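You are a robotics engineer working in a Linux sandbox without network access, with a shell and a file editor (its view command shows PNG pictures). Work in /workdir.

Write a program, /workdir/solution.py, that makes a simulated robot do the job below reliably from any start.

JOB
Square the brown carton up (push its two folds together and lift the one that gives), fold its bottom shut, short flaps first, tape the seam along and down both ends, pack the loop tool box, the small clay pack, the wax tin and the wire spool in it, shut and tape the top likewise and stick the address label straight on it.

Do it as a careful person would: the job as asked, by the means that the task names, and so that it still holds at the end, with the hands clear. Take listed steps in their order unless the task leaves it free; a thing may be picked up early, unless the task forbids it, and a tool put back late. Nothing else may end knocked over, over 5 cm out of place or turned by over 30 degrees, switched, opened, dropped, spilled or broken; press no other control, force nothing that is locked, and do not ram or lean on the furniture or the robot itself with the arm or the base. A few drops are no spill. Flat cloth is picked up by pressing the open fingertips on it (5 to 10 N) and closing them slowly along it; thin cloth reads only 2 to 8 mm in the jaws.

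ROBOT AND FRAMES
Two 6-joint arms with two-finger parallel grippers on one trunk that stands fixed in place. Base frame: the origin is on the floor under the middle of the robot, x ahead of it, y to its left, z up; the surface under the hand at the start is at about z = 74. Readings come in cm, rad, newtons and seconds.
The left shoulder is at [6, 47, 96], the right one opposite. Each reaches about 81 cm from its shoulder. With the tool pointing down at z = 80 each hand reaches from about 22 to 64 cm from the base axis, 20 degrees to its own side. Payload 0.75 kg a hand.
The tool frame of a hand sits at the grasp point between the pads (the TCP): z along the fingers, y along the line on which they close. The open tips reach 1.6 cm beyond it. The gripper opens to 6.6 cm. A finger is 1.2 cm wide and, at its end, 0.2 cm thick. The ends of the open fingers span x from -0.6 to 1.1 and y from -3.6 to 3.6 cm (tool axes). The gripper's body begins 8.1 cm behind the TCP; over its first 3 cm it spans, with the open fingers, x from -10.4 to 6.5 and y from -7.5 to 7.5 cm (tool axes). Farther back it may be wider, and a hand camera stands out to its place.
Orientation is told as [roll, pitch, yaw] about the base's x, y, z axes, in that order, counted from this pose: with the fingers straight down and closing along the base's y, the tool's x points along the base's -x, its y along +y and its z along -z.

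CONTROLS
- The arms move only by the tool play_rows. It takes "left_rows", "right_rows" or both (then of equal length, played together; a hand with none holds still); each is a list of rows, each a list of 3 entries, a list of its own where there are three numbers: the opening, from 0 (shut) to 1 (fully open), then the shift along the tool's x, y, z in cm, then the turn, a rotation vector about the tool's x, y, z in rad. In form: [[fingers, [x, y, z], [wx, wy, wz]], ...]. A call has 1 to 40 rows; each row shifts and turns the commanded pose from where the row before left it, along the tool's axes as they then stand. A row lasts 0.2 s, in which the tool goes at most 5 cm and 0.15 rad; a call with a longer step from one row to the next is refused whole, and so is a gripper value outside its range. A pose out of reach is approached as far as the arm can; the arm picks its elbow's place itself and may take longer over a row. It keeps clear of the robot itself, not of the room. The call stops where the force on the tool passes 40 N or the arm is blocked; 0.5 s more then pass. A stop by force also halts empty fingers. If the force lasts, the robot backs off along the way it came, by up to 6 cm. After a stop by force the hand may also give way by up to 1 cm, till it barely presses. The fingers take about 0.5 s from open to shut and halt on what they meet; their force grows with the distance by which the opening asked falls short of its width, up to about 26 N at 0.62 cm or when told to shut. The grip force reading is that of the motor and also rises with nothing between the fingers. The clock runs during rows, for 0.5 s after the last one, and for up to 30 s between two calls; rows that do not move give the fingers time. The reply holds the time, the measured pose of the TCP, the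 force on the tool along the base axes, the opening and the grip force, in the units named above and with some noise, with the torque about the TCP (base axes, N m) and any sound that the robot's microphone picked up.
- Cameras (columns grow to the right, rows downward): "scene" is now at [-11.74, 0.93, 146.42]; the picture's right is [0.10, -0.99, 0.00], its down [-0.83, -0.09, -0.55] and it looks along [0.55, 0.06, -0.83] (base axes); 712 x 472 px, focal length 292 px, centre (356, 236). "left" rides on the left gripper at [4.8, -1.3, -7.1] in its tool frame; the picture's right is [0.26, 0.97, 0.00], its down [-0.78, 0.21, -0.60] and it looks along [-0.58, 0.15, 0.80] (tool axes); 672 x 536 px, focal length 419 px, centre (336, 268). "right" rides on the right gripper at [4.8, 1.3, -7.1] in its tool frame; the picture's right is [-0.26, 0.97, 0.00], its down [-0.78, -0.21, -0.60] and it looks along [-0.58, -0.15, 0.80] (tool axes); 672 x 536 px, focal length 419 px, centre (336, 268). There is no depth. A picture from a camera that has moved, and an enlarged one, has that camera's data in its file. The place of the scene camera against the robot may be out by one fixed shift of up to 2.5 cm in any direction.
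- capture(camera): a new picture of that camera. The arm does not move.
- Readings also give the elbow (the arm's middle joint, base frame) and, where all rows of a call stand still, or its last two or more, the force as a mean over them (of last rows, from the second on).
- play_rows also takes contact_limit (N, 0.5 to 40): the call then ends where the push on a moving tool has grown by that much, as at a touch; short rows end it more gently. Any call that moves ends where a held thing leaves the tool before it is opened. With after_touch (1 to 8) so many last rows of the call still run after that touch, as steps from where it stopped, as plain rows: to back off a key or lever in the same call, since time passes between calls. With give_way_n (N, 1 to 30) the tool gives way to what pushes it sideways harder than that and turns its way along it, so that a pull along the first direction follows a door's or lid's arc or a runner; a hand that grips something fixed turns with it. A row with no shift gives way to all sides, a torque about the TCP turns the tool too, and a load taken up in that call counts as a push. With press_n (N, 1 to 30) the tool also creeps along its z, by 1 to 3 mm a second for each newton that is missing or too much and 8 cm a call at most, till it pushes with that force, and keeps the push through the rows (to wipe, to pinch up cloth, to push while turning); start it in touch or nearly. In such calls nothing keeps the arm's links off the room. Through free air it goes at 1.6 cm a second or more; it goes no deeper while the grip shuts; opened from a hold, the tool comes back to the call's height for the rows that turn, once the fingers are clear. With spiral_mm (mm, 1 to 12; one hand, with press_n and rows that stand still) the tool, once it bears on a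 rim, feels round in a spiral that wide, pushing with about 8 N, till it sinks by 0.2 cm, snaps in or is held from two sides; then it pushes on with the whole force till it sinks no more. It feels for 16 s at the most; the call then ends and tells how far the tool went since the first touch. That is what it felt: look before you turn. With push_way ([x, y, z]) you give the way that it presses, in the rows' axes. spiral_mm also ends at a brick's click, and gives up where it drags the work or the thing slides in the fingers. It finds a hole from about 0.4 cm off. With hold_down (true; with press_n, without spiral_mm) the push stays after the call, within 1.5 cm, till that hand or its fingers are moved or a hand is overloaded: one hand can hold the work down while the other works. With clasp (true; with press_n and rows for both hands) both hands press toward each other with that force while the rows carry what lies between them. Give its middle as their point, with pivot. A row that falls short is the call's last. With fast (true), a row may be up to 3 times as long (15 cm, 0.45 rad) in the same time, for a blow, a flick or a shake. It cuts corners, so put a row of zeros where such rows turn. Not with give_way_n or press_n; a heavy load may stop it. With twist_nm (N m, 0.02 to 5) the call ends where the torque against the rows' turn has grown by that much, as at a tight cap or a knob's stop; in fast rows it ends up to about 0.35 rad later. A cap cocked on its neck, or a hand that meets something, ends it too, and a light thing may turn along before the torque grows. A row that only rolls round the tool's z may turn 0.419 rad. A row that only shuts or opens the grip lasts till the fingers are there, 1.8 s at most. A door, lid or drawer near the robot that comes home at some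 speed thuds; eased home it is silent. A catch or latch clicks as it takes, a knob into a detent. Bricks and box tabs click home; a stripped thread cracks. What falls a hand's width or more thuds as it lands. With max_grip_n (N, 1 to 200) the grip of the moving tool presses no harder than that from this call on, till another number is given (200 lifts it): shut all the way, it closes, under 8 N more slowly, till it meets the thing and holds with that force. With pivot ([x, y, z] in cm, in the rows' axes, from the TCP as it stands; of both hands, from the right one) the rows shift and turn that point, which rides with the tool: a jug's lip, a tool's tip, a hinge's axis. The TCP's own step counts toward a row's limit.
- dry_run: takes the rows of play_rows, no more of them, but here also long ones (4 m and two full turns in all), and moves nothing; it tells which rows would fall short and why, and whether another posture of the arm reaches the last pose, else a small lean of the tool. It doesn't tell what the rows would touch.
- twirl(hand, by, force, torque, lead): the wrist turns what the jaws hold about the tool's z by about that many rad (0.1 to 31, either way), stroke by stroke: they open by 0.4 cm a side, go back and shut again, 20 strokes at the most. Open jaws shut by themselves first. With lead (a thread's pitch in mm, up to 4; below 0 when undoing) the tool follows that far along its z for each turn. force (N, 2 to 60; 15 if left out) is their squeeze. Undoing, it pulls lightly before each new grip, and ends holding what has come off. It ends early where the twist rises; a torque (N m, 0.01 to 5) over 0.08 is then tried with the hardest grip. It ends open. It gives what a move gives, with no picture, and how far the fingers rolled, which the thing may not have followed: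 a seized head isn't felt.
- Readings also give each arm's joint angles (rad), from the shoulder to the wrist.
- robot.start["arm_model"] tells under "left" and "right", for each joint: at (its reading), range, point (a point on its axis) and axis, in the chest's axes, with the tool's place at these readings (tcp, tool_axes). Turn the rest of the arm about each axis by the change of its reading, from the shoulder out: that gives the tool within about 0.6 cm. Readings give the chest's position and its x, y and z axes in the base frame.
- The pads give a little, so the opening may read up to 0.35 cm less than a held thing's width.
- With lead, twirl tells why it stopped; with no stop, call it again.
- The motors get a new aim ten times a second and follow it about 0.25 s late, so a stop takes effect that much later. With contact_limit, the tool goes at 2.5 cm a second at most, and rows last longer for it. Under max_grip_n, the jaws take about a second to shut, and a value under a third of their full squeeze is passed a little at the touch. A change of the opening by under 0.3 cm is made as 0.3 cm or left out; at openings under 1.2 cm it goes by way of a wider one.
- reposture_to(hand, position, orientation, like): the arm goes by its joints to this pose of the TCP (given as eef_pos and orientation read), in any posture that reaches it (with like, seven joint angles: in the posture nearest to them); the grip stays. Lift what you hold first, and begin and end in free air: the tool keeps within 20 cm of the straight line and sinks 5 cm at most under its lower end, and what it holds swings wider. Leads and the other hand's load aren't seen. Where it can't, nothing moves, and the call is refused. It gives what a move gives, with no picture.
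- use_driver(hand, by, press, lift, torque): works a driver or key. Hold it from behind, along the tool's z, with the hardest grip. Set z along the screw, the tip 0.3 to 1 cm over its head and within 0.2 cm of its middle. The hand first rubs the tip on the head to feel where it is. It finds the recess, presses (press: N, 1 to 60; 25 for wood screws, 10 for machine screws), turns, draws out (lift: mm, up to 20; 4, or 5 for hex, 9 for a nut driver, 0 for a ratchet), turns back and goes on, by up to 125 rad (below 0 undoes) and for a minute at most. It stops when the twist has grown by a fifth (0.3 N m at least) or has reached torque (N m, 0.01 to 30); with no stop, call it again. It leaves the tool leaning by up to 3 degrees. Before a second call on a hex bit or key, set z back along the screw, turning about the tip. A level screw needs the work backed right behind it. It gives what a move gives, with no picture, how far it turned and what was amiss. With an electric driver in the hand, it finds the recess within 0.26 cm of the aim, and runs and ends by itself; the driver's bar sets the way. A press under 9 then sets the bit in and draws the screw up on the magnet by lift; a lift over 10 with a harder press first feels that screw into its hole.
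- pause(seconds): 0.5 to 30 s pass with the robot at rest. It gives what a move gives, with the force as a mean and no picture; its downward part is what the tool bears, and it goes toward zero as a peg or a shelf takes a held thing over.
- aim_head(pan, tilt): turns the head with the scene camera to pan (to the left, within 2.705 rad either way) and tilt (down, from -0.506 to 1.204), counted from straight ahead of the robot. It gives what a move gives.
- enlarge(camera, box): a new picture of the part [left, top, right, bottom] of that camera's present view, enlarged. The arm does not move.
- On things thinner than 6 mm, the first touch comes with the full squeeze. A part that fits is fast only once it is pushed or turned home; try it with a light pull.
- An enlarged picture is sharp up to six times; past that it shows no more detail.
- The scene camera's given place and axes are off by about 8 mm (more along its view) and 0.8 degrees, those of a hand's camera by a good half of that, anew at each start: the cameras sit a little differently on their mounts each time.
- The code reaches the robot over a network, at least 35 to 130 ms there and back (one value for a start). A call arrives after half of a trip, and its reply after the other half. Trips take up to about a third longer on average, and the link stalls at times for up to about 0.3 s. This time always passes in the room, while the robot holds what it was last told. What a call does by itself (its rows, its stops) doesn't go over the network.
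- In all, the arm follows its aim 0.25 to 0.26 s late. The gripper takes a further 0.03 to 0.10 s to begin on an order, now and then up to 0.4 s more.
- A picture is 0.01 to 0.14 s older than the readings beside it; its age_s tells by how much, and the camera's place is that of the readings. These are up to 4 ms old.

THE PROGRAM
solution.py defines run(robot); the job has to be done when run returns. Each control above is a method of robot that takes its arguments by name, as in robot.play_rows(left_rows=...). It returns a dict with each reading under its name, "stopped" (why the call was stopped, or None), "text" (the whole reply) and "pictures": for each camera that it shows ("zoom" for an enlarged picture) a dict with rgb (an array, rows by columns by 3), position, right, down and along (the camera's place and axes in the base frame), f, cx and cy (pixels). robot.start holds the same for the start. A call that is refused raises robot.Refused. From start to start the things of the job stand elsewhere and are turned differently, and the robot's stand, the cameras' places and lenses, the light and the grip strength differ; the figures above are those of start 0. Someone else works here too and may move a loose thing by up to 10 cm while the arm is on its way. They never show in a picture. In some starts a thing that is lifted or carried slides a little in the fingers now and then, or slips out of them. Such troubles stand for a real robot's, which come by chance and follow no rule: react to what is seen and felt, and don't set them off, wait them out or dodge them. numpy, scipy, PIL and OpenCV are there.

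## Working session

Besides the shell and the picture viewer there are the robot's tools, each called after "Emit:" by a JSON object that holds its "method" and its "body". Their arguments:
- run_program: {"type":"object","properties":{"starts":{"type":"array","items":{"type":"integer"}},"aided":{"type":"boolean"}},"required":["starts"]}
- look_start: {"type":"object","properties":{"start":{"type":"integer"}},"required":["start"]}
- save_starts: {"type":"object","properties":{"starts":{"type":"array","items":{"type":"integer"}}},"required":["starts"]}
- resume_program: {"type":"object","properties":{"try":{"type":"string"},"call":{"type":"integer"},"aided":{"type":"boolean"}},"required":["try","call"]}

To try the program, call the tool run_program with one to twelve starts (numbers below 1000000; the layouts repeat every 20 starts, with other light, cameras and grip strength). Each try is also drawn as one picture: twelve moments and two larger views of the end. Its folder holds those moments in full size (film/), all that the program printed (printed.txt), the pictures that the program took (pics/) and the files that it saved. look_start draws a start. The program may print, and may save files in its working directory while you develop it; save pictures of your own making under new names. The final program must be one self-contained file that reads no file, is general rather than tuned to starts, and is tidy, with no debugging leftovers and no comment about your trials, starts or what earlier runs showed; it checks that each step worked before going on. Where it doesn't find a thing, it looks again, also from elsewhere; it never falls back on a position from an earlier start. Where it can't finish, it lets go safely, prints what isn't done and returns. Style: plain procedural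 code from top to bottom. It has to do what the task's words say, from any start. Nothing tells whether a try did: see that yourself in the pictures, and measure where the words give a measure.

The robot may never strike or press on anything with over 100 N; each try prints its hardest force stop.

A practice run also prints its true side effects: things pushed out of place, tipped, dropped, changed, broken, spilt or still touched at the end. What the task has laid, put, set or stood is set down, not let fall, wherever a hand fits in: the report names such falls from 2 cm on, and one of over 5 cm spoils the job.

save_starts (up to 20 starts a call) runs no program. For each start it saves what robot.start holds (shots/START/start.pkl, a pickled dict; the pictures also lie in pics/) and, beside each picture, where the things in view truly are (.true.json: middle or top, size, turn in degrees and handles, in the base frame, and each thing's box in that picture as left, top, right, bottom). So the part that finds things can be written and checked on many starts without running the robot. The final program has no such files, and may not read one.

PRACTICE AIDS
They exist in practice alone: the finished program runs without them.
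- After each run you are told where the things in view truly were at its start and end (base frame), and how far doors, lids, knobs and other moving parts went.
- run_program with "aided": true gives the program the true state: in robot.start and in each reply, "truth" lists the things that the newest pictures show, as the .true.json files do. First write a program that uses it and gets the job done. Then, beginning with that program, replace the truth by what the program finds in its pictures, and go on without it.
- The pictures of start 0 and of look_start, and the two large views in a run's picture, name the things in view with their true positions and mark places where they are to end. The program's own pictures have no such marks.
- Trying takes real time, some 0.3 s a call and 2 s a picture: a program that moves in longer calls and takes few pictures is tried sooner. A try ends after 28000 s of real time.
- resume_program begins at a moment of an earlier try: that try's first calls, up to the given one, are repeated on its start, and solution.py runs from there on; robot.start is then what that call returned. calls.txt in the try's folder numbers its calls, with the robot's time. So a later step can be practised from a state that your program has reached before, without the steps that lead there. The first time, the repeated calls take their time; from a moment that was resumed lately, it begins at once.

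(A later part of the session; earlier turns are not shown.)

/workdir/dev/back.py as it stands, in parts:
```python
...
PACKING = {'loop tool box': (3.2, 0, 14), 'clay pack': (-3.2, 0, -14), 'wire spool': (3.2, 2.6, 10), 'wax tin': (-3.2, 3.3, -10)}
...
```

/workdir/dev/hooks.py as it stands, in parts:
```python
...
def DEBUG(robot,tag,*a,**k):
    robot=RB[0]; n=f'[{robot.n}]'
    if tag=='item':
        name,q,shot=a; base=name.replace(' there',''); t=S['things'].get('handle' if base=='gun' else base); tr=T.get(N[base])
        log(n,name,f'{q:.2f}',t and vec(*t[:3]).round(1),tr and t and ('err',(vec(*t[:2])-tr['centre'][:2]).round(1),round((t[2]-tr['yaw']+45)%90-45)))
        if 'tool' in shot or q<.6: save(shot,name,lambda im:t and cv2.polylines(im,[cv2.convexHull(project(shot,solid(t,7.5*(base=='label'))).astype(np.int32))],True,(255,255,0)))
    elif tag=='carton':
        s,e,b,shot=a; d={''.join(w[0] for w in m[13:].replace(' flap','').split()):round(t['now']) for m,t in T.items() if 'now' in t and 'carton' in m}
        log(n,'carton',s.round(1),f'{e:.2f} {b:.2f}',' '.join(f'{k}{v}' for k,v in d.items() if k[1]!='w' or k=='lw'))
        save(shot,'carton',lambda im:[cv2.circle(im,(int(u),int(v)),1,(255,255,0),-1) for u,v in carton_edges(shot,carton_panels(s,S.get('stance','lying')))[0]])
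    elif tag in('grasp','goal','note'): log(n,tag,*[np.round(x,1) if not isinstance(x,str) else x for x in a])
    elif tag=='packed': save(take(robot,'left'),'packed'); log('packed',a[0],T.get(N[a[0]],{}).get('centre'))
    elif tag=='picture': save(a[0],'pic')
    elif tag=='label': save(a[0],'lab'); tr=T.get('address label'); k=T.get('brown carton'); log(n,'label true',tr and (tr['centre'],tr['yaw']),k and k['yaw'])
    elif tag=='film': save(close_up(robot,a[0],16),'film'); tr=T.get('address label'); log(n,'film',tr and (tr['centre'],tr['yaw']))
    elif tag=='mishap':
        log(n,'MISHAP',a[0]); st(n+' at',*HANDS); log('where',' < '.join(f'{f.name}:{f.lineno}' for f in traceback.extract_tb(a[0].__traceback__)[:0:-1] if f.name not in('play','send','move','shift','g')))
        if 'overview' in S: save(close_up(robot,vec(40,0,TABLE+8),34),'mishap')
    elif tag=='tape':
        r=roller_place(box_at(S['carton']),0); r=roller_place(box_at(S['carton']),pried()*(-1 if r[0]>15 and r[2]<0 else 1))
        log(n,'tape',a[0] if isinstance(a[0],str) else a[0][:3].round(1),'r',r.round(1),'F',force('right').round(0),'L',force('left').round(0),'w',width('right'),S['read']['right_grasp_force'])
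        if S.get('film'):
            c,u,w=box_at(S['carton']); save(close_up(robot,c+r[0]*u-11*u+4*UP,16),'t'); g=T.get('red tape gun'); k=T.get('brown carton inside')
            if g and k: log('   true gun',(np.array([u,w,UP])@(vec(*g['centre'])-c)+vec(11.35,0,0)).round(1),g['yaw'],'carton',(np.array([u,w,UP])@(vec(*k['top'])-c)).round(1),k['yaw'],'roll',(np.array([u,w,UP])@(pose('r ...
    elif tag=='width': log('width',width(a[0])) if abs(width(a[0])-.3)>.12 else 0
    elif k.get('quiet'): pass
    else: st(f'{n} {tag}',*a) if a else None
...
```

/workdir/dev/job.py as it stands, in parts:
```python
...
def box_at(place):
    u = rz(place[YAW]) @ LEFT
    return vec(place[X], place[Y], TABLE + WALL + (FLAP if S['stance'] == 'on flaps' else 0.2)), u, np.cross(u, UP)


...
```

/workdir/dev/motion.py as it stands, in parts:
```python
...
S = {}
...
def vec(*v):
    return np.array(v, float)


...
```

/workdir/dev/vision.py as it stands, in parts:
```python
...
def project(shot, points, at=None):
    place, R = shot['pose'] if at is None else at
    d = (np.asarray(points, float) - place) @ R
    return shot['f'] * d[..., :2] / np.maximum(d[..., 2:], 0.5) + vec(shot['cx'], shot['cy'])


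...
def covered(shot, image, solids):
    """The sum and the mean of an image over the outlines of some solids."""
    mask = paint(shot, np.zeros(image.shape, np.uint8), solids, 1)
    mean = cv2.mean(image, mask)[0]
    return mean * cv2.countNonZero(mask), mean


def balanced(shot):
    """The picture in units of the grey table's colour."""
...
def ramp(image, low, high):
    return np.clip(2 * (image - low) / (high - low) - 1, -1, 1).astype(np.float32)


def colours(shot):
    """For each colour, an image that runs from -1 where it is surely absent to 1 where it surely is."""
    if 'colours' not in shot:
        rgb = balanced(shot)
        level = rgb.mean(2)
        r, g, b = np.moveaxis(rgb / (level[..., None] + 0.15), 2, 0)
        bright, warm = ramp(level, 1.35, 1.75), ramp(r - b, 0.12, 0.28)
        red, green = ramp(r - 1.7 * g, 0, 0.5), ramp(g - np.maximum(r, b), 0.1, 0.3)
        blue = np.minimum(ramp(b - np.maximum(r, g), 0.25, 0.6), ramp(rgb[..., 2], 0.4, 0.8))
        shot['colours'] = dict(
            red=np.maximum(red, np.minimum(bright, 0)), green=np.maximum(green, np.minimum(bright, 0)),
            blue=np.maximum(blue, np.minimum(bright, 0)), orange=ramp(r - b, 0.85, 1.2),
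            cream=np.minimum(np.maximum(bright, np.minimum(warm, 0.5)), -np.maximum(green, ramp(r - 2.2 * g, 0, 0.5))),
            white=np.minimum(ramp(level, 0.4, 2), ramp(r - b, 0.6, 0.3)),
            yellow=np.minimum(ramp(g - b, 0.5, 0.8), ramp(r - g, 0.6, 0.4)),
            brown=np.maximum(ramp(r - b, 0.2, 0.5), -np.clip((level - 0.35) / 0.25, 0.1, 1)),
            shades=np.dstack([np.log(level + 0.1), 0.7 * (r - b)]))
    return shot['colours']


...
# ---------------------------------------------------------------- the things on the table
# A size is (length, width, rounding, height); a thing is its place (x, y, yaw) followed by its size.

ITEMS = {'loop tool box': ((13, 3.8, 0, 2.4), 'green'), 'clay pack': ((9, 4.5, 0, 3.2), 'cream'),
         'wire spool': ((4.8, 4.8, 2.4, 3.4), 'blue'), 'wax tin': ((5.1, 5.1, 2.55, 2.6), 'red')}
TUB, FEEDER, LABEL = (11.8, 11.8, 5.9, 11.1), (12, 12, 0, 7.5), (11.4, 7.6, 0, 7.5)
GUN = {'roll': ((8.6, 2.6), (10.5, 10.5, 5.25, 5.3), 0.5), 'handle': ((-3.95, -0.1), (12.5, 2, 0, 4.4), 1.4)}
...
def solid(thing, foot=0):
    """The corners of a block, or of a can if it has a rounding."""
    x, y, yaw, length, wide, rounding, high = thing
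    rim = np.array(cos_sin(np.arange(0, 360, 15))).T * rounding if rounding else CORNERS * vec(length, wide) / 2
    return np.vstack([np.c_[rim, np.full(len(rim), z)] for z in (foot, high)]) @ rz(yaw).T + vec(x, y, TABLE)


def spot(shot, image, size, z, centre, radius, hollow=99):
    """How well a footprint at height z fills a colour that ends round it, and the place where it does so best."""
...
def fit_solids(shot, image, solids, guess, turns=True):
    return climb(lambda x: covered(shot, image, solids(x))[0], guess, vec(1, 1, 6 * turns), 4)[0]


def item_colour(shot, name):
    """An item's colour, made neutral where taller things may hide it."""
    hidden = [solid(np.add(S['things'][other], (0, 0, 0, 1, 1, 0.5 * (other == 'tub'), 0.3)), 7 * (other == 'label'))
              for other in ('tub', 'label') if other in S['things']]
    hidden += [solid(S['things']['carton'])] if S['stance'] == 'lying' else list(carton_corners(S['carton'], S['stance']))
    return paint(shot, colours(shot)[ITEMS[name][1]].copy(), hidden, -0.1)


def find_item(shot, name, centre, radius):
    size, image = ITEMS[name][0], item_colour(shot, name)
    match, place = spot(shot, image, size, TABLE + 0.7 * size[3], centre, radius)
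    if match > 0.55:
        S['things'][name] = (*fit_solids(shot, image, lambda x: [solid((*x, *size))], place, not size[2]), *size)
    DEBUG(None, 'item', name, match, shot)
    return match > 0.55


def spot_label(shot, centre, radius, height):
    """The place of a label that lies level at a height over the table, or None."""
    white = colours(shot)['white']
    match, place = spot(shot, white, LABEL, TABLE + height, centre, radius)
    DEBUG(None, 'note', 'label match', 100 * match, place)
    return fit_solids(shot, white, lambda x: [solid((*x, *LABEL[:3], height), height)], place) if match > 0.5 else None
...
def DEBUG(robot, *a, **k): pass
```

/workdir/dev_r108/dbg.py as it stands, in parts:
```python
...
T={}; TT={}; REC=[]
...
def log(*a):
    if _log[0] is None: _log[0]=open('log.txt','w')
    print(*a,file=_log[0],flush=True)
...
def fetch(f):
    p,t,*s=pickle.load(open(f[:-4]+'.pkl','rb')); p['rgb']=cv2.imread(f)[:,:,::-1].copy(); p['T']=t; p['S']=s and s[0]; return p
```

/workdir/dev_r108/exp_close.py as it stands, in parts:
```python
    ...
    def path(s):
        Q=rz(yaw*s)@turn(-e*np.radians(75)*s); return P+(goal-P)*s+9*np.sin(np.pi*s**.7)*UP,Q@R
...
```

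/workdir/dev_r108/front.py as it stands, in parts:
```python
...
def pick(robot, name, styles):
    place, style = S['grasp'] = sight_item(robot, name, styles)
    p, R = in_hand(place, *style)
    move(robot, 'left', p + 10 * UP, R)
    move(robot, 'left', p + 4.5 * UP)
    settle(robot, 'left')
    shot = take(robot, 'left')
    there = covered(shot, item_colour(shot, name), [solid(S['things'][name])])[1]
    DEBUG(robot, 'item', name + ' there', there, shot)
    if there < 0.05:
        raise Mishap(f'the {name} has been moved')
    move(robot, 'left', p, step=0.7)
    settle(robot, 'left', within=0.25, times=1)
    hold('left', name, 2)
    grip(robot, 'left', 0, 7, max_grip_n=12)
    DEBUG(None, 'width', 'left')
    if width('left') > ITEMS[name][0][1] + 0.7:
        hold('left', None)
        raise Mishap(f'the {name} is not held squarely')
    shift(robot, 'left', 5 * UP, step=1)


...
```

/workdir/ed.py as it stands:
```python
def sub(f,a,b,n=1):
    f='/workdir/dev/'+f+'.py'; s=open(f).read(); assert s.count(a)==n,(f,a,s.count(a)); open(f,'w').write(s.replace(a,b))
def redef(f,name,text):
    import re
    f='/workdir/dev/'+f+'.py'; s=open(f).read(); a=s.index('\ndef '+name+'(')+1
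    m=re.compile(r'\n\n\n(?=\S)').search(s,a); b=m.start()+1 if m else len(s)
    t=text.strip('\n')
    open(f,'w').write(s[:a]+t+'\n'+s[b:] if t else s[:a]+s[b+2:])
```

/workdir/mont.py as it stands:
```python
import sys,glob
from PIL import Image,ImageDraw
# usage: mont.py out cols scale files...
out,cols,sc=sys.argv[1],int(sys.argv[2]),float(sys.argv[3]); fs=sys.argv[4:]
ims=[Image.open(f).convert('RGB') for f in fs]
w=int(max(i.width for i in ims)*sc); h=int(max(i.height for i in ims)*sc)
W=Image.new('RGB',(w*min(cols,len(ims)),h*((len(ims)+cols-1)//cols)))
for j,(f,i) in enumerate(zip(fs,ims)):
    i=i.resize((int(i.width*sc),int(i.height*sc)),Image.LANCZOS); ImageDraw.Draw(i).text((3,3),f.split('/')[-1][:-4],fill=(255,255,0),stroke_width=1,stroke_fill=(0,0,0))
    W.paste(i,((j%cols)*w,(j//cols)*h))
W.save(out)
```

View /workdir/v/a.png

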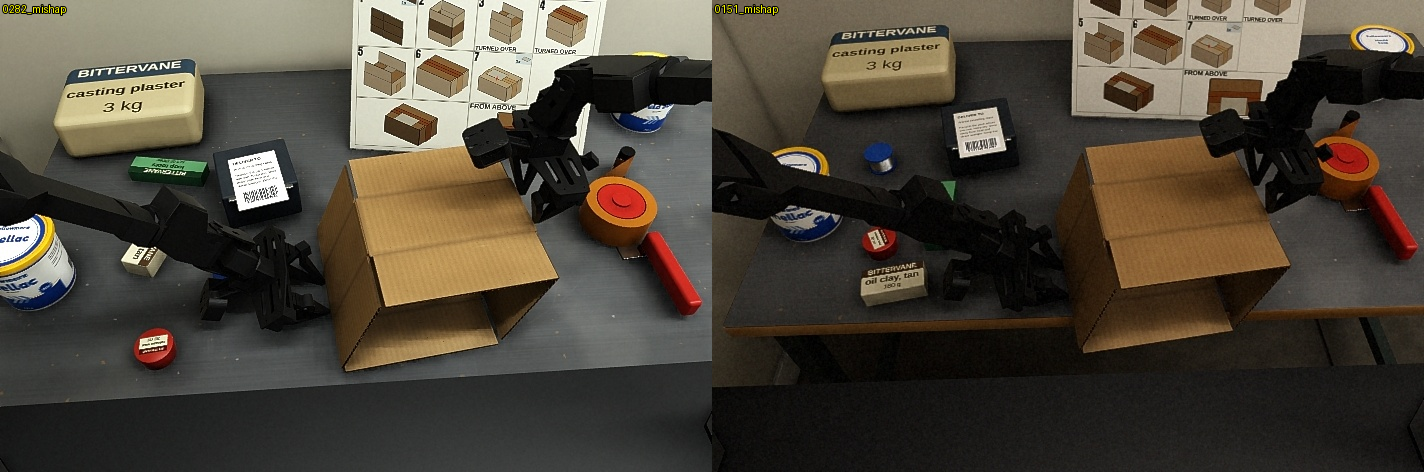

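```bash
cd /workdir && cat > /tmp/it.py <<'E'
import sys,glob; sys.path.insert(0,'/workdir/dev')
from dbg import *
import vision
from multiprocessing import Pool
N={'looptoolbox':('loop tool box','loop tool box'),'claypack':('clay pack','small clay pack'),'wirespool':('wire spool','wire spool'),'waxtin':('wax tin','wax tin')}
def one(f):
    key=f.split('_')[-1][:-4]; name,tn=N[key]; shot=fetch(f)
    if 'tool' not in shot or tn not in shot['T']: return
    S.update(shot['S']); S['things']=dict(S['things']); tr=shot['T'][tn]; out=[]
    M=[]
    vision.DEBUG=lambda r,t,n,m,s:M.append(m)
    ok=find_item(shot,name,vec(*tr['centre'][:2])+0.5,12); t=S['things'][name]
    return f.split('/')[-3][4:]+' '+f.split('/')[-1][:4],name,M[0],vec(*t[:2])-tr['centre'][:2],(t[2]-tr['yaw']+45)%90-45
fs=[f for f in glob.glob('/workdir/runs/1[01][28]_*/s/*.png') if f.split('_')[-1][:-4] in N]
fs=[f for f in fs if not('112_start34' in f and int(f.split('/')[-1][:4])>150)]
R=[r for r in Pool(8).map(one,sorted(fs)) if r]
for name in ITEMS:
    r=[x for x in R if x[1]==name]; m=np.array([x[2] for x in r]); e=np.array([np.linalg.norm(x[3]) for x in r])
    print(name,len(r),'match',np.percentile(m,[0,10,50,100]),'err',np.percentile(e,[50,90,100]))
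    print('   ',[(x[0],round(float(x[2]),2),x[3].round(1).tolist()) for x in sorted(r,key=lambda x:x[2])[:4]])
E
nproc; python3 /tmp/it.py
```

```text
2multiprocessing.pool.RemoteTraceback: 
"""
Traceback (most recent call last):
  File "/tmp/it.py", line 9, in one
    S.update(shot['S']); S['things']=dict(S['things']); tr=shot['T'][tn]; out=[]
                                          ~^^^^^^^^^^
KeyError: 'things'
"""

The above exception was the direct cause of the following exception:

Traceback (most recent call last):
  File "/tmp/it.py", line 16, in <module>
    R=[r for r in Pool(8).map(one,sorted(fs)) if r]
                  ~~~~~~~~~~~^^^^^^^^^^^^^^^^
KeyError: 'things'
```

```bash
cd /workdir && sed -i "s/    if 'tool' not in shot or tn not in shot\['T'\]: return/    if 'tool' not in shot or tn not in shot['T'] or 'things' not in (shot['S'] or {}): return/; s/Pool(8)/Pool(2)/" /tmp/it.py && time python3 /tmp/it.py
```

```text
loop tool box 17 match [0.49 0.51 0.77 0.86] err [0.77 1.32 2.02]
    [('start34 0119', 0.49, [0.8, -0.2]), ('start34 0112', 0.49, [0.8, -0.3]), ('start34 0126', 0.51, [0.8, -0.3]), ('start34 0105', 0.53, [0.8, -0.2])]
clay pack 24 match [0.67 0.76 0.84 0.9 ] err [0.45 0.72 0.95]
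    [('start20 0083', 0.67, [-0.4, 0.4]), ('start38 0106', 0.69, [0.2, -0.2]), ('start28 0232', 0.76, [0.1, 0.2]), ('start44 0106', 0.76, [-0.2, 0.0])]
wire spool 19 match [0.51 0.59 0.91 0.97] err [1.29 1.73 1.79]
    [('start39 0143', 0.51, [-1.4, -1.0]), ('start39 0211', 0.54, [-1.4, -1.1]), ('start39 0218', 0.6, [-1.4, -1.0]), ('start39 0178', 0.6, [-1.2, -0.9])]
wax tin 10 match [0.63 0.7  0.77 0.8 ] err [0.55 0.85 1.15]
    [('start21 0084', 0.63, [-0.2, 0.2]), ('start44 0547', 0.71, [0.0, -0.2]), ('start30 0582', 0.73, [-0.8, 0.1]), ('start32 0729', 0.76, [0.2, 0.2])]
real	0m2.024s
user	0m3.694s
sys	0m0.111s
```

```bash
cd /workdir && cat > /tmp/it2.py <<'E'
import sys,glob; sys.path.insert(0,'/workdir/dev')
from dbg import *
fs=['112_start34/s/0105_looptoolbox.png','112_start37/s/0190_looptoolbox.png','112_start39/s/0083_wirespool.png']
for f in glob.glob('/workdir/runs/112*/s/*looptoolbox.png')+glob.glob('/workdir/runs/112*/s/*waxtin.png'):
    shot=fetch(f); 
    if 'start34' in f or 'tool' not in shot: continue
    n='wax tin' if 'wax' in f else 'loop tool box'
    S.update(shot['S']); t=S['things'][n]; e=vec(*t[:2])-shot['T'][n]['centre'][:2]
    if np.linalg.norm(e)>0.85: fs.append(f[14:]); print(f,e)
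ims=[]
for f in fs[:6]:
    shot=fetch('/workdir/runs/'+f); S.update(shot['S']); name='wire spool' if 'spool' in f else 'wax tin' if 'wax' in f else 'loop tool box'
    im=item_colour(shot,name); v=shot['rgb'][:,:,::-1].copy()
    cv2.polylines(v,[cv2.convexHull(project(shot,solid(S['things'][name])).astype(np.int32))],True,(255,255,0))
    ims.append(np.vstack([v,np.dstack([((im+1)*127).astype(np.uint8)]*3)]))
cv2.imwrite('/workdir/v/a.png',cv2.resize(np.hstack(ims),None,fx=.45,fy=.45,interpolation=cv2.INTER_AREA))
E
python3 /tmp/it2.py
```

```text
/workdir/runs/112_start36/s/0429_looptoolbox.png [ 0.51 -0.79]
/workdir/runs/112_start30/s/0493_looptoolbox.png [0.31 1.18]
/workdir/runs/112_start35/s/0414_looptoolbox.png [1.49 0.24]
/workdir/runs/112_start33/s/0375_looptoolbox.png [-0.52  0.75]
/workdir/runs/112_start35/s/0505_waxtin.png [1.14 0.45]
```

View /workdir/v/a.png

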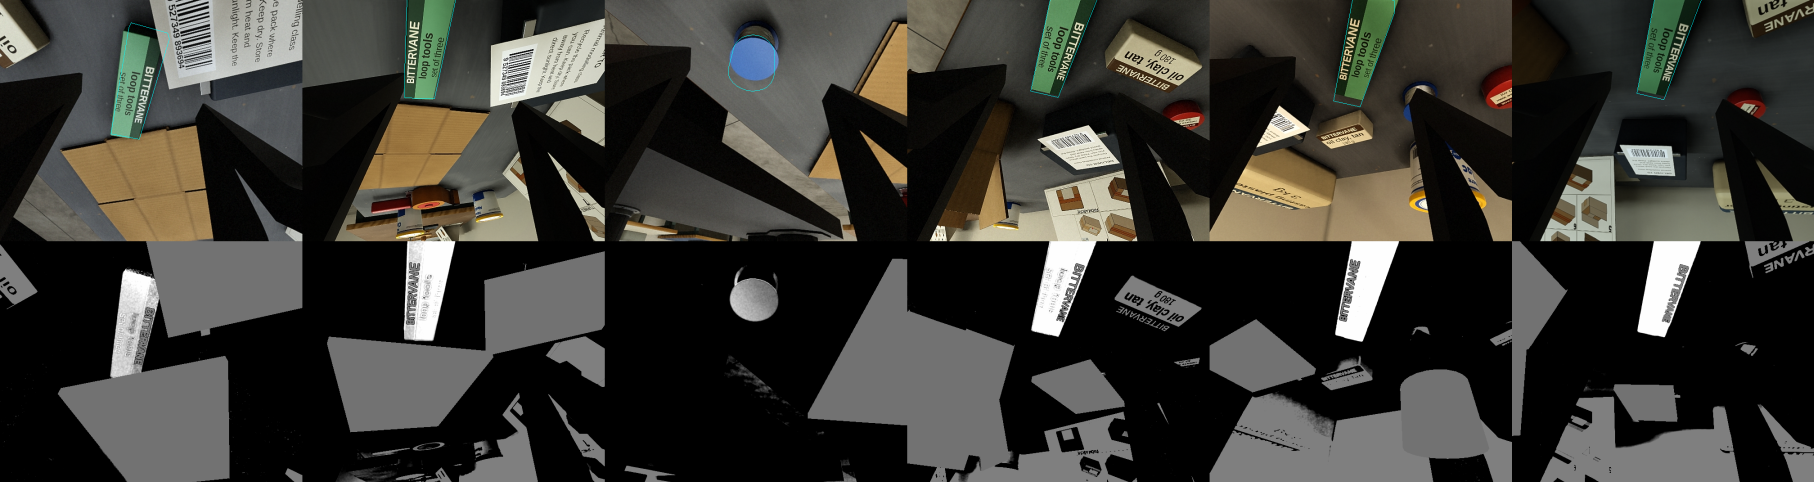

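```bash
cd /workdir && cat > /tmp/e.py <<'E'
from ed import *
sub('vision',"ramp(b - np.maximum(r, g), 0.25, 0.6)","ramp(b - np.maximum(r, g), 0.15, 0.45)")
sub('vision','''# A size is (length, width, rounding, height); a thing is its place (x, y, yaw) followed by its size.

ITEMS = {'loop tool box': ((13, 3.8, 0, 2.4), 'green'), 'clay pack': ((9, 4.5, 0, 3.2), 'cream'),
         'wire spool': ((4.8, 4.8, 2.4, 3.4), 'blue'), 'wax tin': ((5.1, 5.1, 2.55, 2.6), 'red')}''',
'''# A size is (length, width, rounding, height); a thing is its place (x, y, yaw) followed by its size.
# An item has a size, a colour and the height at which that colour begins.

ITEMS = {'loop tool box': ((13, 3.8, 0, 2.4), 'green', 0), 'clay pack': ((9, 4.5, 0, 3.2), 'cream', 0),
         'wire spool': ((4.8, 4.8, 2.4, 3.4), 'blue', 3.1), 'wax tin': ((5.1, 5.1, 2.55, 2.6), 'red', 0)}''')
redef('vision','find_item','''
def find_item(shot, name, centre, radius):
    def parts(place):
        return [solid((*place, *size), foot)]

    (size, _, foot), image = ITEMS[name], item_colour(shot, name)
    match, place = spot(shot, image, size, TABLE + 0.7 * size[3] + 0.3 * foot, centre, radius)
    place = fit_solids(shot, image, parts, place, not size[2])
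    found = match > 0.42 and covered(shot, image, parts(place))[1] > 0.2
    if found:
        S['things'][name] = (*place, *size)
    DEBUG(None, 'item', name, match, shot, covered(shot, image, parts(place))[1])
    return found
''')
sub('front',"[solid(S['things'][name])])[1]","[solid(S['things'][name], ITEMS[name][2])])[1]")
sub('hooks',"name,q,shot=a; base","name,q,shot,*more=a; base")
sub('hooks',"log(n,name,f'{q:.2f}',","log(n,name,f'{q:.2f}',*[f'{x:.2f}' for x in more],")
E
PYTHONPATH=/workdir python3 /tmp/e.py; sed -i 's/vision.DEBUG=lambda r,t,n,m,s:M.append(m)/vision.DEBUG=lambda r,t,n,m,s,c:M.extend((m,c))/; s/,(t\[2\]-tr\[.yaw.\]+45)%90-45$/,M[1]/; s/.err.,np.percentile(e,\[50,90,100\]))/"err",np.percentile(e,[50,90,100]),"in",np.percentile([x[4] for x in r],[0,10,50]))/' /tmp/it.py; python3 /tmp/it.py; ls shots | head -30 | tr '\n' ' '; ls shots/0; cat dev/tthings.py
```

```text
loop tool box 17 match [0.49 0.51 0.77 0.86] err [0.67 1.26 2.02] in [0.41 0.45 0.77]
    [('start34 0119', 0.49, [0.2, -0.6]), ('start34 0112', 0.49, [0.2, -0.6]), ('start34 0126', 0.51, [0.3, -0.5]), ('start34 0105', 0.53, [0.2, -0.7])]
clay pack 24 match [0.67 0.76 0.84 0.9 ] err [0.45 0.72 0.95] in [0.61 0.64 0.71]
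    [('start20 0083', 0.67, [-0.4, 0.4]), ('start38 0106', 0.69, [0.2, -0.2]), ('start28 0232', 0.76, [0.1, 0.2]), ('start44 0106', 0.76, [-0.2, 0.0])]
wire spool 19 match [0.87 0.9  0.94 0.97] err [0.26 0.97 1.29] in [0.81 0.85 0.95]
    [('start39 0143', 0.87, [-0.2, 0.1]), ('start39 0211', 0.88, [-0.2, 0.1]), ('start35 0468', 0.91, [1.0, 0.1]), ('start35 0476', 0.93, [0.9, 0.0])]
wax tin 10 match [0.63 0.7  0.77 0.8 ] err [0.55 0.85 1.15] in [0.33 0.46 0.56]
    [('start21 0084', 0.63, [-0.2, 0.2]), ('start44 0547', 0.71, [0.0, -0.2]), ('start30 0582', 0.73, [-0.8, 0.1]), ('start32 0729', 0.76, [0.2, 0.2])]
0 1 10 11 12 13 14 15 16 17 18 19 2 3 4 5 6 7 8 9 pics
start.pkl
import sys,glob,pickle,time; sys.path.insert(0,'/workdir/dev')
from dbg import *; import vision; from layouts import things
N={'loop tool box':'loop tool box','clay pack':'small clay pack','wire spool':'wire spool','wax tin':'wax tin','label':'address label'}
def D(r,k,n,m,s): print(f'{n[:4]} {m:.2f}',end=' ')
vision.DEBUG=D
for k in range(20):
    S['scene']=dict(mount=np.zeros(6)); S['things']={}
    p=pickle.load(open(f'/workdir/shots/{k}/start.pkl','rb'))['pictures']['scene']; p['pose']=camera_pose('scene',p); T=things(k); print(k,end=' ')
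    find_tub(p,(45,45),14); find_label(p,(52,15),16); flat=spot_flat(p); S['things']['carton']=(*flat,37,25,0,1.2); find_gun(p,(52,-45),14)
    for n in ITEMS: find_item(p,n,(44,22),24)
    E=np.array([np.subtract(S['things'][n][:2],T[N[n]]['centre'][:2]) for n in N if n in S['things']]); print('spread',np.abs(E-np.median(E,0)).max().round(1),'edge',(table_edge(p)-np.median(E,0)[0]).round(1),S['gun'].round(0))
    if np.abs(E-np.median(E,0)).max()>1: print(E.round(0).tolist())
```

```bash
cd /workdir && python3 mont.py v/a.png 4 0.55 runs/112_start30/o/*packed.jpg runs/112_start44/o/*packed.jpg $(ls runs/112_start44/o/*carton.jpg | awk -F/ '{n=substr($4,1,4)+0; if(n>400&&n<620)print}' | tail -4); grep -A12 "done 9" runs/112_start44/log.txt | cut -c1-170 | head -5; grep -B3 -A22 "not in the left" runs/112_start44/log.txt | cut -c1-150
```

```text
== done 9 spread its long flaps tries 1 call 449 t 954.0
[452] carton [ 33.2  -7.9   9.8   1.7 -20.5 -28.   -4.    0. ] 0.64 0.99 rt0
[453] loop tool box 0.92 [40.2 20.   6.6] ('err', array([-0.,  0.]), 1)
[453] grasp loop tool box [40.2 20.   6.6] 1.1 [16  0  0]
[457] loop tool box 0.84 [39.9 20.   6.8] ('err', array([-0.4,  0. ]), 1)
width 4.96
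[114] goal clay pack [ 42.  28. 180.]
  [115] STOP stopped in row 1 (left hand): the held thing left the tool; the commanded pose is now the measured one
[115] MISHAP the clay pack is not in the left hand
[115] at l tip [40.4 32.5 80. ] e [-0.1  0.3 -0.4] er [0. 0. 0.] F [-1.  0. -0.] w 1.82 q [ 0.7  0.3  2.3 -1.1  0.5  1.5]
[115] at r tip [ 24.5 -55.  108.4] e [-0.3  0.  -0.1] er [-0.  0.  0.] F [-0.  1. -1.] w 6.59 q [-0.4 -0.5  1.9 -0.   1.7 -0.4]
where set_down:139 < shift_item:193 < make_room:205
[133] loop tool box 0.90 [40.2 20.   6.8] ('err', array([-0.,  0.]), 1)
[133] clay pack 0.76 [41.2 32.6  4.5] ('err', array([-0., -0.]), 2)
[133] wire spool 0.94 [ 32.   27.7 -80. ] ('err', array([-0.1, -0. ]), 8)
[133] wax tin 0.76 [ 45.9  12.1 -80. ] ('err', array([0., 0.]), -21)
[133] grasp clay pack [ 41.2  32.6 184.5] 1.8 [ 16.  -14.    2.1]
[137] clay pack 0.76 [41.2 32.6  3.4] ('err', array([-0., -0.]), 0)
[141] clay pack there 0.74 [41.2 32.6  3.4] ('err', array([-0., -0.]), 0)
width 4.86
[144] goal clay pack [ 40.  30. 300.]
[154] loop tool box 0.91 [40.2 20.   6.8] ('err', array([-0.,  0.]), 1)
[154] clay pack 0.73 [ 40.2  29.7 -61.5] ('err', array([-0.1, -0.1]), 0)
[154] wire spool 0.95 [ 32.   27.7 -80. ] ('err', array([-0.1, -0. ]), 8)
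[154] wax tin 0.76 [ 45.9  12.1 -80. ] ('err', array([0., 0.]), -21)
== done 2 make room tries 4 call 154 t 261.5
[157] goal flat is [ 39.8 -20.4 -67.5]
[165] goal flat is [ 37.6 -18.2 -75.3]
[175] goal flat is [ 37.5 -17.8 -78.8]
[190] carton [ 36.3 -10.1  11.2 -15.3   0.    0.    0.    0. ] 0.67 0.99 rb0
[198] carton [36.  -8.5 11.3  0.   0.   0.   0.   0. ] 0.71 0.99 rb0
```

View /workdir/v/a.png

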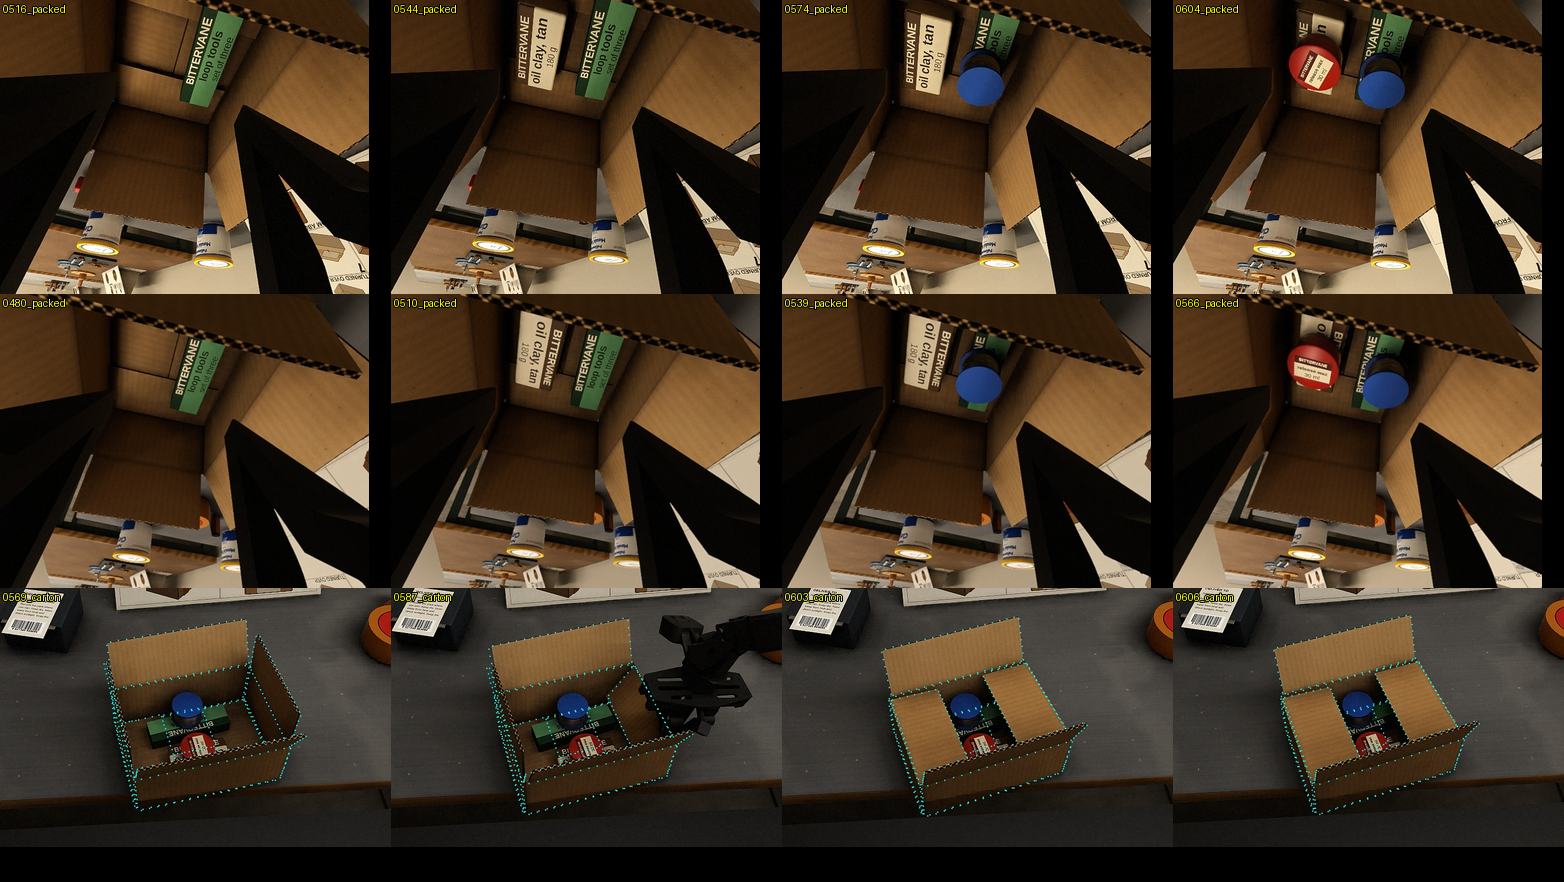

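```bash
cd /workdir && cat > /tmp/pk.py <<'E'
import sys,glob; sys.path.insert(0,'/workdir/dev')
from dbg import *
from back import *
res={n:([],[]) for n in PACKING}
for d in sorted(glob.glob('/workdir/runs/112*')):
    for k,f in enumerate(sorted(glob.glob(d+'/s/*packed.png'))):
        shot=fetch(f); S.update(shot['S']); c=box_at(S['carton'])[0]
        for j,name in enumerate(PACKING):
            if j<k: continue
            size,col,foot=ITEMS[name]; im=colours(shot)[col]
            m,p=spot(shot,im,size,TABLE+0.7+PACKING[name][1]+size[3],c,6)
            res[name][j>k].append(round(float(m),2))
for n in res: print(n,'present',sorted(res[n][0]),'absent',sorted(res[n][1])[::-1][:9])
E
python3 /tmp/pk.py
```

```text
loop tool box present [0.52, 0.69, 0.69, 0.71, 0.72, 0.8] absent []
clay pack present [0.24, 0.3, 0.31, 0.35, 0.37, 0.44] absent [0.42, 0.34, 0.32, 0.31, 0.3, 0.27]
wire spool present [0.88, 0.93, 0.93, 0.94, 0.95, 0.95] absent [0.29, 0.29, 0.27, 0.26, 0.25, 0.24, 0.2, 0.07, 0.05]
wax tin present [0.37, 0.59, 0.59, 0.61, 0.63, 0.69] absent [0.33, 0.25, 0.24, 0.24, 0.22, 0.22, 0.21, 0.21, 0.2]
```

```bash
cd /workdir && cat > /tmp/pk2.py <<'E'
import sys,glob; sys.path.insert(0,'/workdir/dev')
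from dbg import *
def grey(shot):
    grid = np.stack(np.meshgrid(np.arange(30, 62), np.arange(-40, 42), TABLE), -1).reshape(-1, 3)
    rgb = cv2.GaussianBlur(shot['rgb'].astype(np.float32), (0, 0), 0.8)
    uv = project(shot, grid).astype(int)
    some = rgb[tuple(uv[((uv >= 0) & (uv < rgb.shape[1::-1])).all(1)].T[::-1])]
    g = some[np.ptp(some, axis=1) < 0.28 * some.mean(1)]
    if len(g)<20: return len(some),len(g),None
    level = g.mean(1)
    return len(some),len(g),np.median(g[np.abs(level / np.percentile(level, 72) - 1.05) < 0.2], axis=0).round(0).tolist()
for d in ('112_start30','112_start35','112_start44'):
    for f in sorted(glob.glob(f'/workdir/runs/{d}/s/*.png')):
        if any(k in f for k in('carton','mishap','lab')): continue
        shot=fetch(f)
        if 'tool' in shot and 'there' not in f: print(f.split('/')[-1][5:9],*grey(shot),end=' | ')
    print('\n')
E
python3 /tmp/pk2.py
```

```text
clay 1327 426 [81.0, 73.0, 62.0] | gun. 518 176 [85.0, 79.0, 67.0] | pic. 1452 185 [97.0, 87.0, 73.0] | pic. 2093 543 [73.0, 68.0, 56.0] | gun. 493 161 [85.0, 80.0, 66.0] | pic. 1435 215 [100.0, 90.0, 76.0] | pic. 2089 534 [69.0, 64.0, 53.0] | loop 823 116 [69.0, 62.0, 53.0] | pack 1349 28 [112.0, 101.0, 85.0] | clay 310 55 [55.0, 50.0, 42.0] | pack 1332 15 None | wire 528 69 [73.0, 66.0, 55.0] | pack 1355 14 None | waxt 935 153 [83.0, 74.0, 63.0] | pack 1349 18 None | gun. 477 160 [84.0, 78.0, 66.0] | pic. 1512 306 [101.0, 91.0, 78.0] | pic. 2164 864 [71.0, 67.0, 55.0] | 

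wire 1273 811 [52.0, 57.0, 57.0] | gun. 341 223 [83.0, 84.0, 77.0] | pic. 1469 458 [63.0, 68.0, 67.0] | pic. 2109 693 [59.0, 59.0, 55.0] | loop 1284 963 [42.0, 46.0, 45.0] | pack 1355 118 [80.0, 86.0, 83.0] | clay 352 325 [40.0, 44.0, 43.0] | pack 1343 160 [80.0, 85.0, 82.0] | wire 242 184 [46.0, 51.0, 50.0] | wire 684 611 [52.0, 58.0, 57.0] | wire 225 174 [57.0, 62.0, 62.0] | pack 1347 147 [88.0, 95.0, 93.0] | waxt 466 407 [47.0, 51.0, 50.0] | pack 1351 121 [80.0, 86.0, 84.0] | gun. 326 210 [84.0, 84.0, 78.0] | gun. 305 193 [79.0, 79.0, 73.0] | pic. 1545 659 [73.0, 79.0, 78.0] | pic. 2176 1009 [71.0, 72.0, 66.0] | 

waxt 1371 784 [63.0, 57.0, 51.0] | clay 549 345 [58.0, 52.0, 46.0] | clay 589 358 [65.0, 59.0, 52.0] | gun. 240 68 [79.0, 71.0, 64.0] | pic. 1472 397 [85.0, 77.0, 68.0] | pic. 2069 697 [68.0, 62.0, 56.0] | loop 749 268 [64.0, 58.0, 52.0] | pack 1343 31 [84.0, 76.0, 67.0] | clay 450 298 [66.0, 60.0, 53.0] | pack 1322 29 [86.0, 79.0, 70.0] | wire 427 272 [65.0, 59.0, 53.0] | pack 1330 30 [79.0, 71.0, 63.0] | waxt 1534 930 [96.0, 88.0, 78.0] | pack 1322 26 [87.0, 79.0, 70.0] | gun. 256 73 [80.0, 73.0, 65.0] | gun. 241 69 [76.0, 69.0, 63.0] | pic. 1544 544 [91.0, 83.0, 74.0] | pic. 2129 947 [66.0, 60.0, 54.0] | 
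```

```bash
cd /workdir && cat > /tmp/pk3.py <<'E'
import sys,glob; sys.path.insert(0,'/workdir/dev')
from dbg import *
from back import *
for d in sorted(glob.glob('/workdir/runs/112*')):
    fs=sorted(glob.glob(d+'/s/*packed.png'))
    if len(fs)<4: continue
    out=[]
    for k,name,z,aside in((0,'card',0.7,-3.2),(1,'clay',3.9,-3.2),(3,'tin',6.6,-3.2),(0,'box',3,3.2)):
        shot=fetch(fs[k]); S.update(shot['S']); c,u,w=box_at(S['carton'])
        pts=np.array([vec(*c[:2],TABLE+z)+a*u+(aside+b)*w for a in np.linspace(-2,2,9) for b in np.linspace(-1.7,1.7,9)])
        uv=project(shot,pts).astype(int); uv=uv[(uv[:,1]>=0)]
        rgb=balanced(shot)[uv[:,1],uv[:,0]]; lv=rgb.mean(1); r,g,b=(rgb/(lv[:,None]+.15)).T
        out.append(f'{name} lv {np.median(lv):.1f} r-b {np.percentile(r-b,[20,50,80]).round(2)} r/g {np.percentile(r/g,[50,80]).round(1)}')
    print(d[-2:],' | '.join(out))
E
python3 /tmp/pk3.py
```

```text
30 card lv 0.8 r-b [0.63 0.65 0.67] r/g [1.3 1.4] | clay lv 1.4 r-b [0.35 0.39 0.67] r/g [1.2 1.4] | tin lv 1.0 r-b [0.34 0.86 1.6 ] r/g [1.8 4.5] | box lv 0.8 r-b [-0.05 -0.01  0.09] r/g [0.6 0.7]
32 card lv 7.9 r-b [0.64 0.66 0.68] r/g [1.3 1.3] | clay lv 2.9 r-b [0.2  0.21 0.35] r/g [1.1 1.1] | tin lv 5.2 r-b [0.01 0.6  1.67] r/g [1.7 4.4] | box lv 10.1 r-b [-0.2  -0.19 -0.02] r/g [0.6 0.8]
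33 card lv 1.7 r-b [0.65 0.67 0.68] r/g [1.3 1.3] | clay lv 1.7 r-b [0.02 0.03 0.12] r/g [1.  1.1] | tin lv 2.0 r-b [0.14 0.62 1.43] r/g [1.6 3.5] | box lv 1.8 r-b [-0.08 -0.05  0.07] r/g [0.7 0.9]
35 card lv 0.8 r-b [0.63 0.65 0.66] r/g [1.4 1.4] | clay lv 1.7 r-b [0.17 0.18 0.46] r/g [1.1 1.3] | tin lv 0.9 r-b [0.19 0.58 1.4 ] r/g [1.5 4.2] | box lv 0.8 r-b [-0.09 -0.06  0.05] r/g [0.6 0.7]
36 card lv 0.7 r-b [0.61 0.63 0.65] r/g [1.3 1.3] | clay lv 0.9 r-b [-0.    0.01  0.3 ] r/g [1.  1.2] | tin lv 0.8 r-b [0.17 0.78 1.35] r/g [2.2 4.1] | box lv 0.8 r-b [-0.08 -0.05  0.09] r/g [0.6 0.9]
44 card lv 1.0 r-b [0.64 0.66 0.67] r/g [1.3 1.3] | clay lv 2.0 r-b [0.13 0.15 0.25] r/g [1.  1.1] | tin lv 0.8 r-b [0.13 0.71 1.51] r/g [1.7 4.2] | box lv 1.0 r-b [-0.07 -0.02  0.12] r/g [0.6 0.8]
```

```bash
cd /workdir && for s in 38 31 48; do echo "--- $s"; awk '/== done 6/{f=1} f{print} /== (done|FAILED) 7/{f=0}' runs/112_start$s/log.txt | grep -v "gun 0\.\|carton \[" | sed 's/  */ /g; s/ q \[.*//; s/array//g' | cut -c1-140 | head -36; done
```

```text
--- 38
== done 6 fold the bottom's long flaps tries 1 call 264 t 557.1
[287] tape [ -1.6 -4.5 -32. ] r [-1.5 0.1 -4.2] F [-2. -2. -7.] L [ 0. -0. 18.] w 2.18 21.8
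 [288] TEXT ['heard: rip, rip']
[288] tape wall r [ 0.9 -0.2 4.6] F [ 0. 1. -10.] L [-0. 1. 18.] w 2.45 21.6
 [290] TEXT ['heard: rip']
[290] tape down r [ 2.6 -0. 2.2] F [ 1. 0. 13.] L [ 2. -6. 15.] w 2.18 21.9
 [291] TEXT ['heard: rip']
 [292] TEXT ['heard: rip']
 [293] TEXT ['heard: rip']
[293] tape [9. 1.2 7. ] r [ 8.9 -0.1 2. ] F [-0. -6. 6.] L [ 1. -2. 18.] w 2.18 21.9
 [301] TEXT ['heard: rip']
 [302] TEXT ['heard: rip']
 [303] TEXT ['heard: rip']
 [304] TEXT ['heard: rip']
 [305] TEXT ['heard: rip']
 [306] TEXT ['heard: rip']
[306] tape [22.2 1.2 7. ] r [22.2 -0. 1.3] F [-1. -7. 3.] L [ 2. -1. 17.] w 2.18 22.1
[310] tape [24.4 -2. 62. ] r [24.6 0. -2. ] F [ -1. -14. -4.] L [ 1. -1. 16.] w 2.18 22.0
[312] tape wall r [24.3 0.2 -6.6] F [-2. -5. -2.] L [-2. 1. 19.] w 2.63 21.9
 [313] TEXT ['heard: snap']
[314] tape wall r [24.2 0.3 -7.4] F [-0. 12. -5.] L [-2. 1. 19.] w 2.64 21.7
[316] tape wall r [24.1 1. -7. ] F [-0. 4. -4.] L [-1. 1. 19.] w 2.64 22.1
[318] tape wall r [24. -0.3 -8.3] F [-1. 15. -7.] L [-1. 1. 20.] w 2.65 22.1
 [320] STOP stopped in row 4 (right hand): the arm was blocked; the commanded pose is now the measured one
[320] MISHAP stopped in row 4 (right hand): the arm was blocked; the commanded pose is now the measured one
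[320] at l tip [37. -1.9 91.8] e [-0.2 -0.1 -0.2] er [ 0. -0. -0.] F [-2. 2. 2.] w 1.66
[320] at r tip [29.4 16.2 94.7] e [ -1.8 6.4 -11.6] er [-35. -6. 0.] F [ 0. -9. -3.] w 2.65
where lift_gun:364 < tape_seam:518
 [324] STOP stopped in row 5 (right hand): the arm was blocked; the commanded pose is now the measured one
 [326] REFUSED reposture_to it found no way there; nothing moved
 [327] STOP stopped in row 6 (right hand): the arm was blocked; the commanded pose is now the measured one
 [329] STOP stopped (right hand): the arm was blocked (hand on the robot's body); the commanded pose is now the measured one
[365] clasp l tip [34.1 1.8 86.2] e [ 0.1 0.2 -0.2] er [ 0. -0. 0.] F [-2. 13. 3.] w 0.71
[365] clasp r tip [ 38.6 -21.1 86.4] e [ 0.2 -0.3 0. ] er [-0. -0. -0.] F [ 5. -17. 1.] w 6.58
[391] tape [ -1.6 -4.5 -32. ] r [-1.6 -0. -4.6] F [-1. -1. -8.] L [-2. 2. 18.] w 2.18 22.0
 [392] TEXT ['heard: rip, rip']
--- 31
== done 6 fold the bottom's long flaps tries 1 call 326 t 682.6
[353] tape [ -1.6 -4.5 -32. ] r [-1.5 0.2 -4.1] F [-3. -3. -2.] L [-0. -1. 18.] w 2.16 24.8
 [354] TEXT ['heard: rip, rip']
[354] tape wall r [ 0.3 -0.2 4.1] F [ 1. 0. -8.] L [ 1. -1. 18.] w 2.48 25.0
 [356] TEXT ['heard: rip']
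[356] tape down r [2.5 0.1 2.2] F [-1. -2. 12.] L [ 2. -5. 16.] w 2.16 25.0
 [357] TEXT ['heard: rip']
 [358] TEXT ['heard: rip']
 [359] TEXT ['heard: rip']
[359] tape [9. 1.2 7. ] r [ 9. -0. 2.] F [-1. -5. 9.] L [ 0. -0. 18.] w 2.16 25.1
 [368] TEXT ['heard: rip']
 [369] TEXT ['heard: rip']
 [370] TEXT ['heard: rip']
 [371] TEXT ['heard: rip, rip']
 [372] TEXT ['heard: rip']
 [373] TEXT ['heard: rip']
[373] tape [22.2 1.2 7. ] r [22.4 -0.1 1.3] F [-1. -6. 4.] L [-0. -1. 16.] w 2.2 24.8
 [376] TEXT ['the left forearm leant on something, up to 5 N']
 [377] TEXT ['the left forearm leant on something, up to 5 N']
[377] tape [24.4 -2. 62. ] r [25.2 0. -3. ] F [ -2. -14. -3.] L [ 0. 1. 16.] w 2.3 25.0
 [379] TEXT ['heard: snap, rip']
[379] tape wall r [24. 0.1 -5.3] F [-2. 7. -1.] L [-2. 2. 18.] w 2.52 24.7
 [382] TEXT ['heard: snap']
[397] note tint [3.9 3.9 3.9 3.8 3.8 3.9 4. 3.9 4. ]
[400] note tint [-0. -0. 1.2]
[404] note tint [4.1 3.9 3.8]
[431] tape [ -1.6 -4.5 -32. ] r [-1.7 0.1 -4.2] F [-3. -2. -2.] L [-2. 4. 19.] w 2.16 24.2
 [432] TEXT ['heard: rip, rip']
[432] tape wall r [ 0.7 -0.3 4.5] F [ 0. 2. -10.] L [-2. 5. 20.] w 2.45 25.1
 [434] TEXT ['heard: rip']
[434] tape down r [2.4 0.2 2.3] F [ 1. -1. 14.] L [-0. 0. 17.] w 2.2 25.4
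 [435] TEXT ['heard: rip']
 [436] TEXT ['heard: rip']
 [437] TEXT ['heard: rip']
[437] tape [9. 1.2 7. ] r [8.9 0.1 2.2] F [ 0. -7. 12.] L [-2. 3. 18.] w 2.16 24.7
 [446] TEXT ['heard: rip']
--- 48
== done 6 fold the bottom's long flaps tries 1 call 274 t 593.5
[297] tape [ -1.6 -4.5 -32. ] r [-1.6 0.3 -4. ] F [-2. -5. -1.] L [ 2. -4. 18.] w 2.18 32.9
 [298] TEXT ['heard: rip, rip']
[298] tape wall r [ 2.3 -0.2 6.6] F [ -0. 0. -10.] L [ 1. -5. 18.] w 2.18 33.1
 [300] TEXT ['heard: rip']
[300] tape down r [ 2.3 -0.1 1.7] F [-0. 0. 9.] L [ 3. -7. 17.] w 2.18 32.8
 [301] TEXT ['heard: rip']
 [302] TEXT ['heard: rip']
 [303] TEXT ['heard: rip']
[303] tape [9. 1.2 7. ] r [ 8.9 -0. 1.6] F [-1. -6. 5.] L [ 2. -3. 18.] w 2.18 32.8
 [311] TEXT ['heard: rip']
 [312] TEXT ['heard: rip']
 [313] TEXT ['heard: rip']
 [314] TEXT ['heard: rip']
 [315] TEXT ['heard: rip']
 [316] TEXT ['heard: rip']
[316] tape [22.2 1.2 7. ] r [22.4 -0. 1.4] F [-0. -6. 5.] L [-1. -1. 14.] w 2.18 33.3
 [319] TEXT ['the left forearm leant on something, up to 7 N']
 [320] TEXT ['the left forearm leant on something, up to 8 N']
[320] tape [24.4 -2. 62. ] r [26.7 -0.1 -5. ] F [ 1. -14. -3.] L [ 0. 1. 14.] w 2.53 33.0
[322] tape wall r [23.7 0.1 -5.2] F [-0. 7. -2.] L [ 4. -3. 21.] w 2.51 33.4
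[324] tape wall r [23.8 0. -5.6] F [-1. 7. -2.] L [ 3. -3. 21.] w 2.53 32.8
[326] tape wall r [23.7 0.7 -4.9] F [-2. 8. -1.] L [ 1. 0. 18.] w 2.51 33.1
[328] tape wall r [23.7 -0.3 -5.1] F [ 0. 9. -1.] L [-3. 2. 19.] w 2.5 32.8
 [333] TEXT ['heard: snap']
 [338] STOP stopped in row 9 (right hand): the held thing left the tool; the commanded pose is now the measured one
 [338] TEXT ['heard: thud']
[338] MISHAP the tape gun is not in the right hand
[338] at l tip [ 24.6 55.3 108.4] e [-0.1 0.3 -0. ] er [-1. -0. 0.] F [1. 0. 1.] w 1.7
[338] at r tip [ 44.8 -50.7 107.3] e [-2.1 6.1 5.3] er [ 0. -2. 12.] F [-1. 0. -0.] w 0.0
where return_gun:369 < tape_seam:521
 [373] TEXT ["right hand out of reach, approached as far as the arm can: row 8 (row 8: the arm can't take that pose from this posture; short
[374] MISHAP a pose is out of reach of the right hand
[374] at l tip [31.9 -4.7 91.6] e [-0.3 -0. -0.2] er [ 0. 0. -0.] F [ 0. -3. 16.] w 4.3
[374] at r tip [ 48.7 -59.6 79. ] e [-2.7 -5.6 -7.3] er [ 15. 49. -53.] F [-1. -1. 2.] w 2.18
where take_gun:354 < tape_seam:510
```

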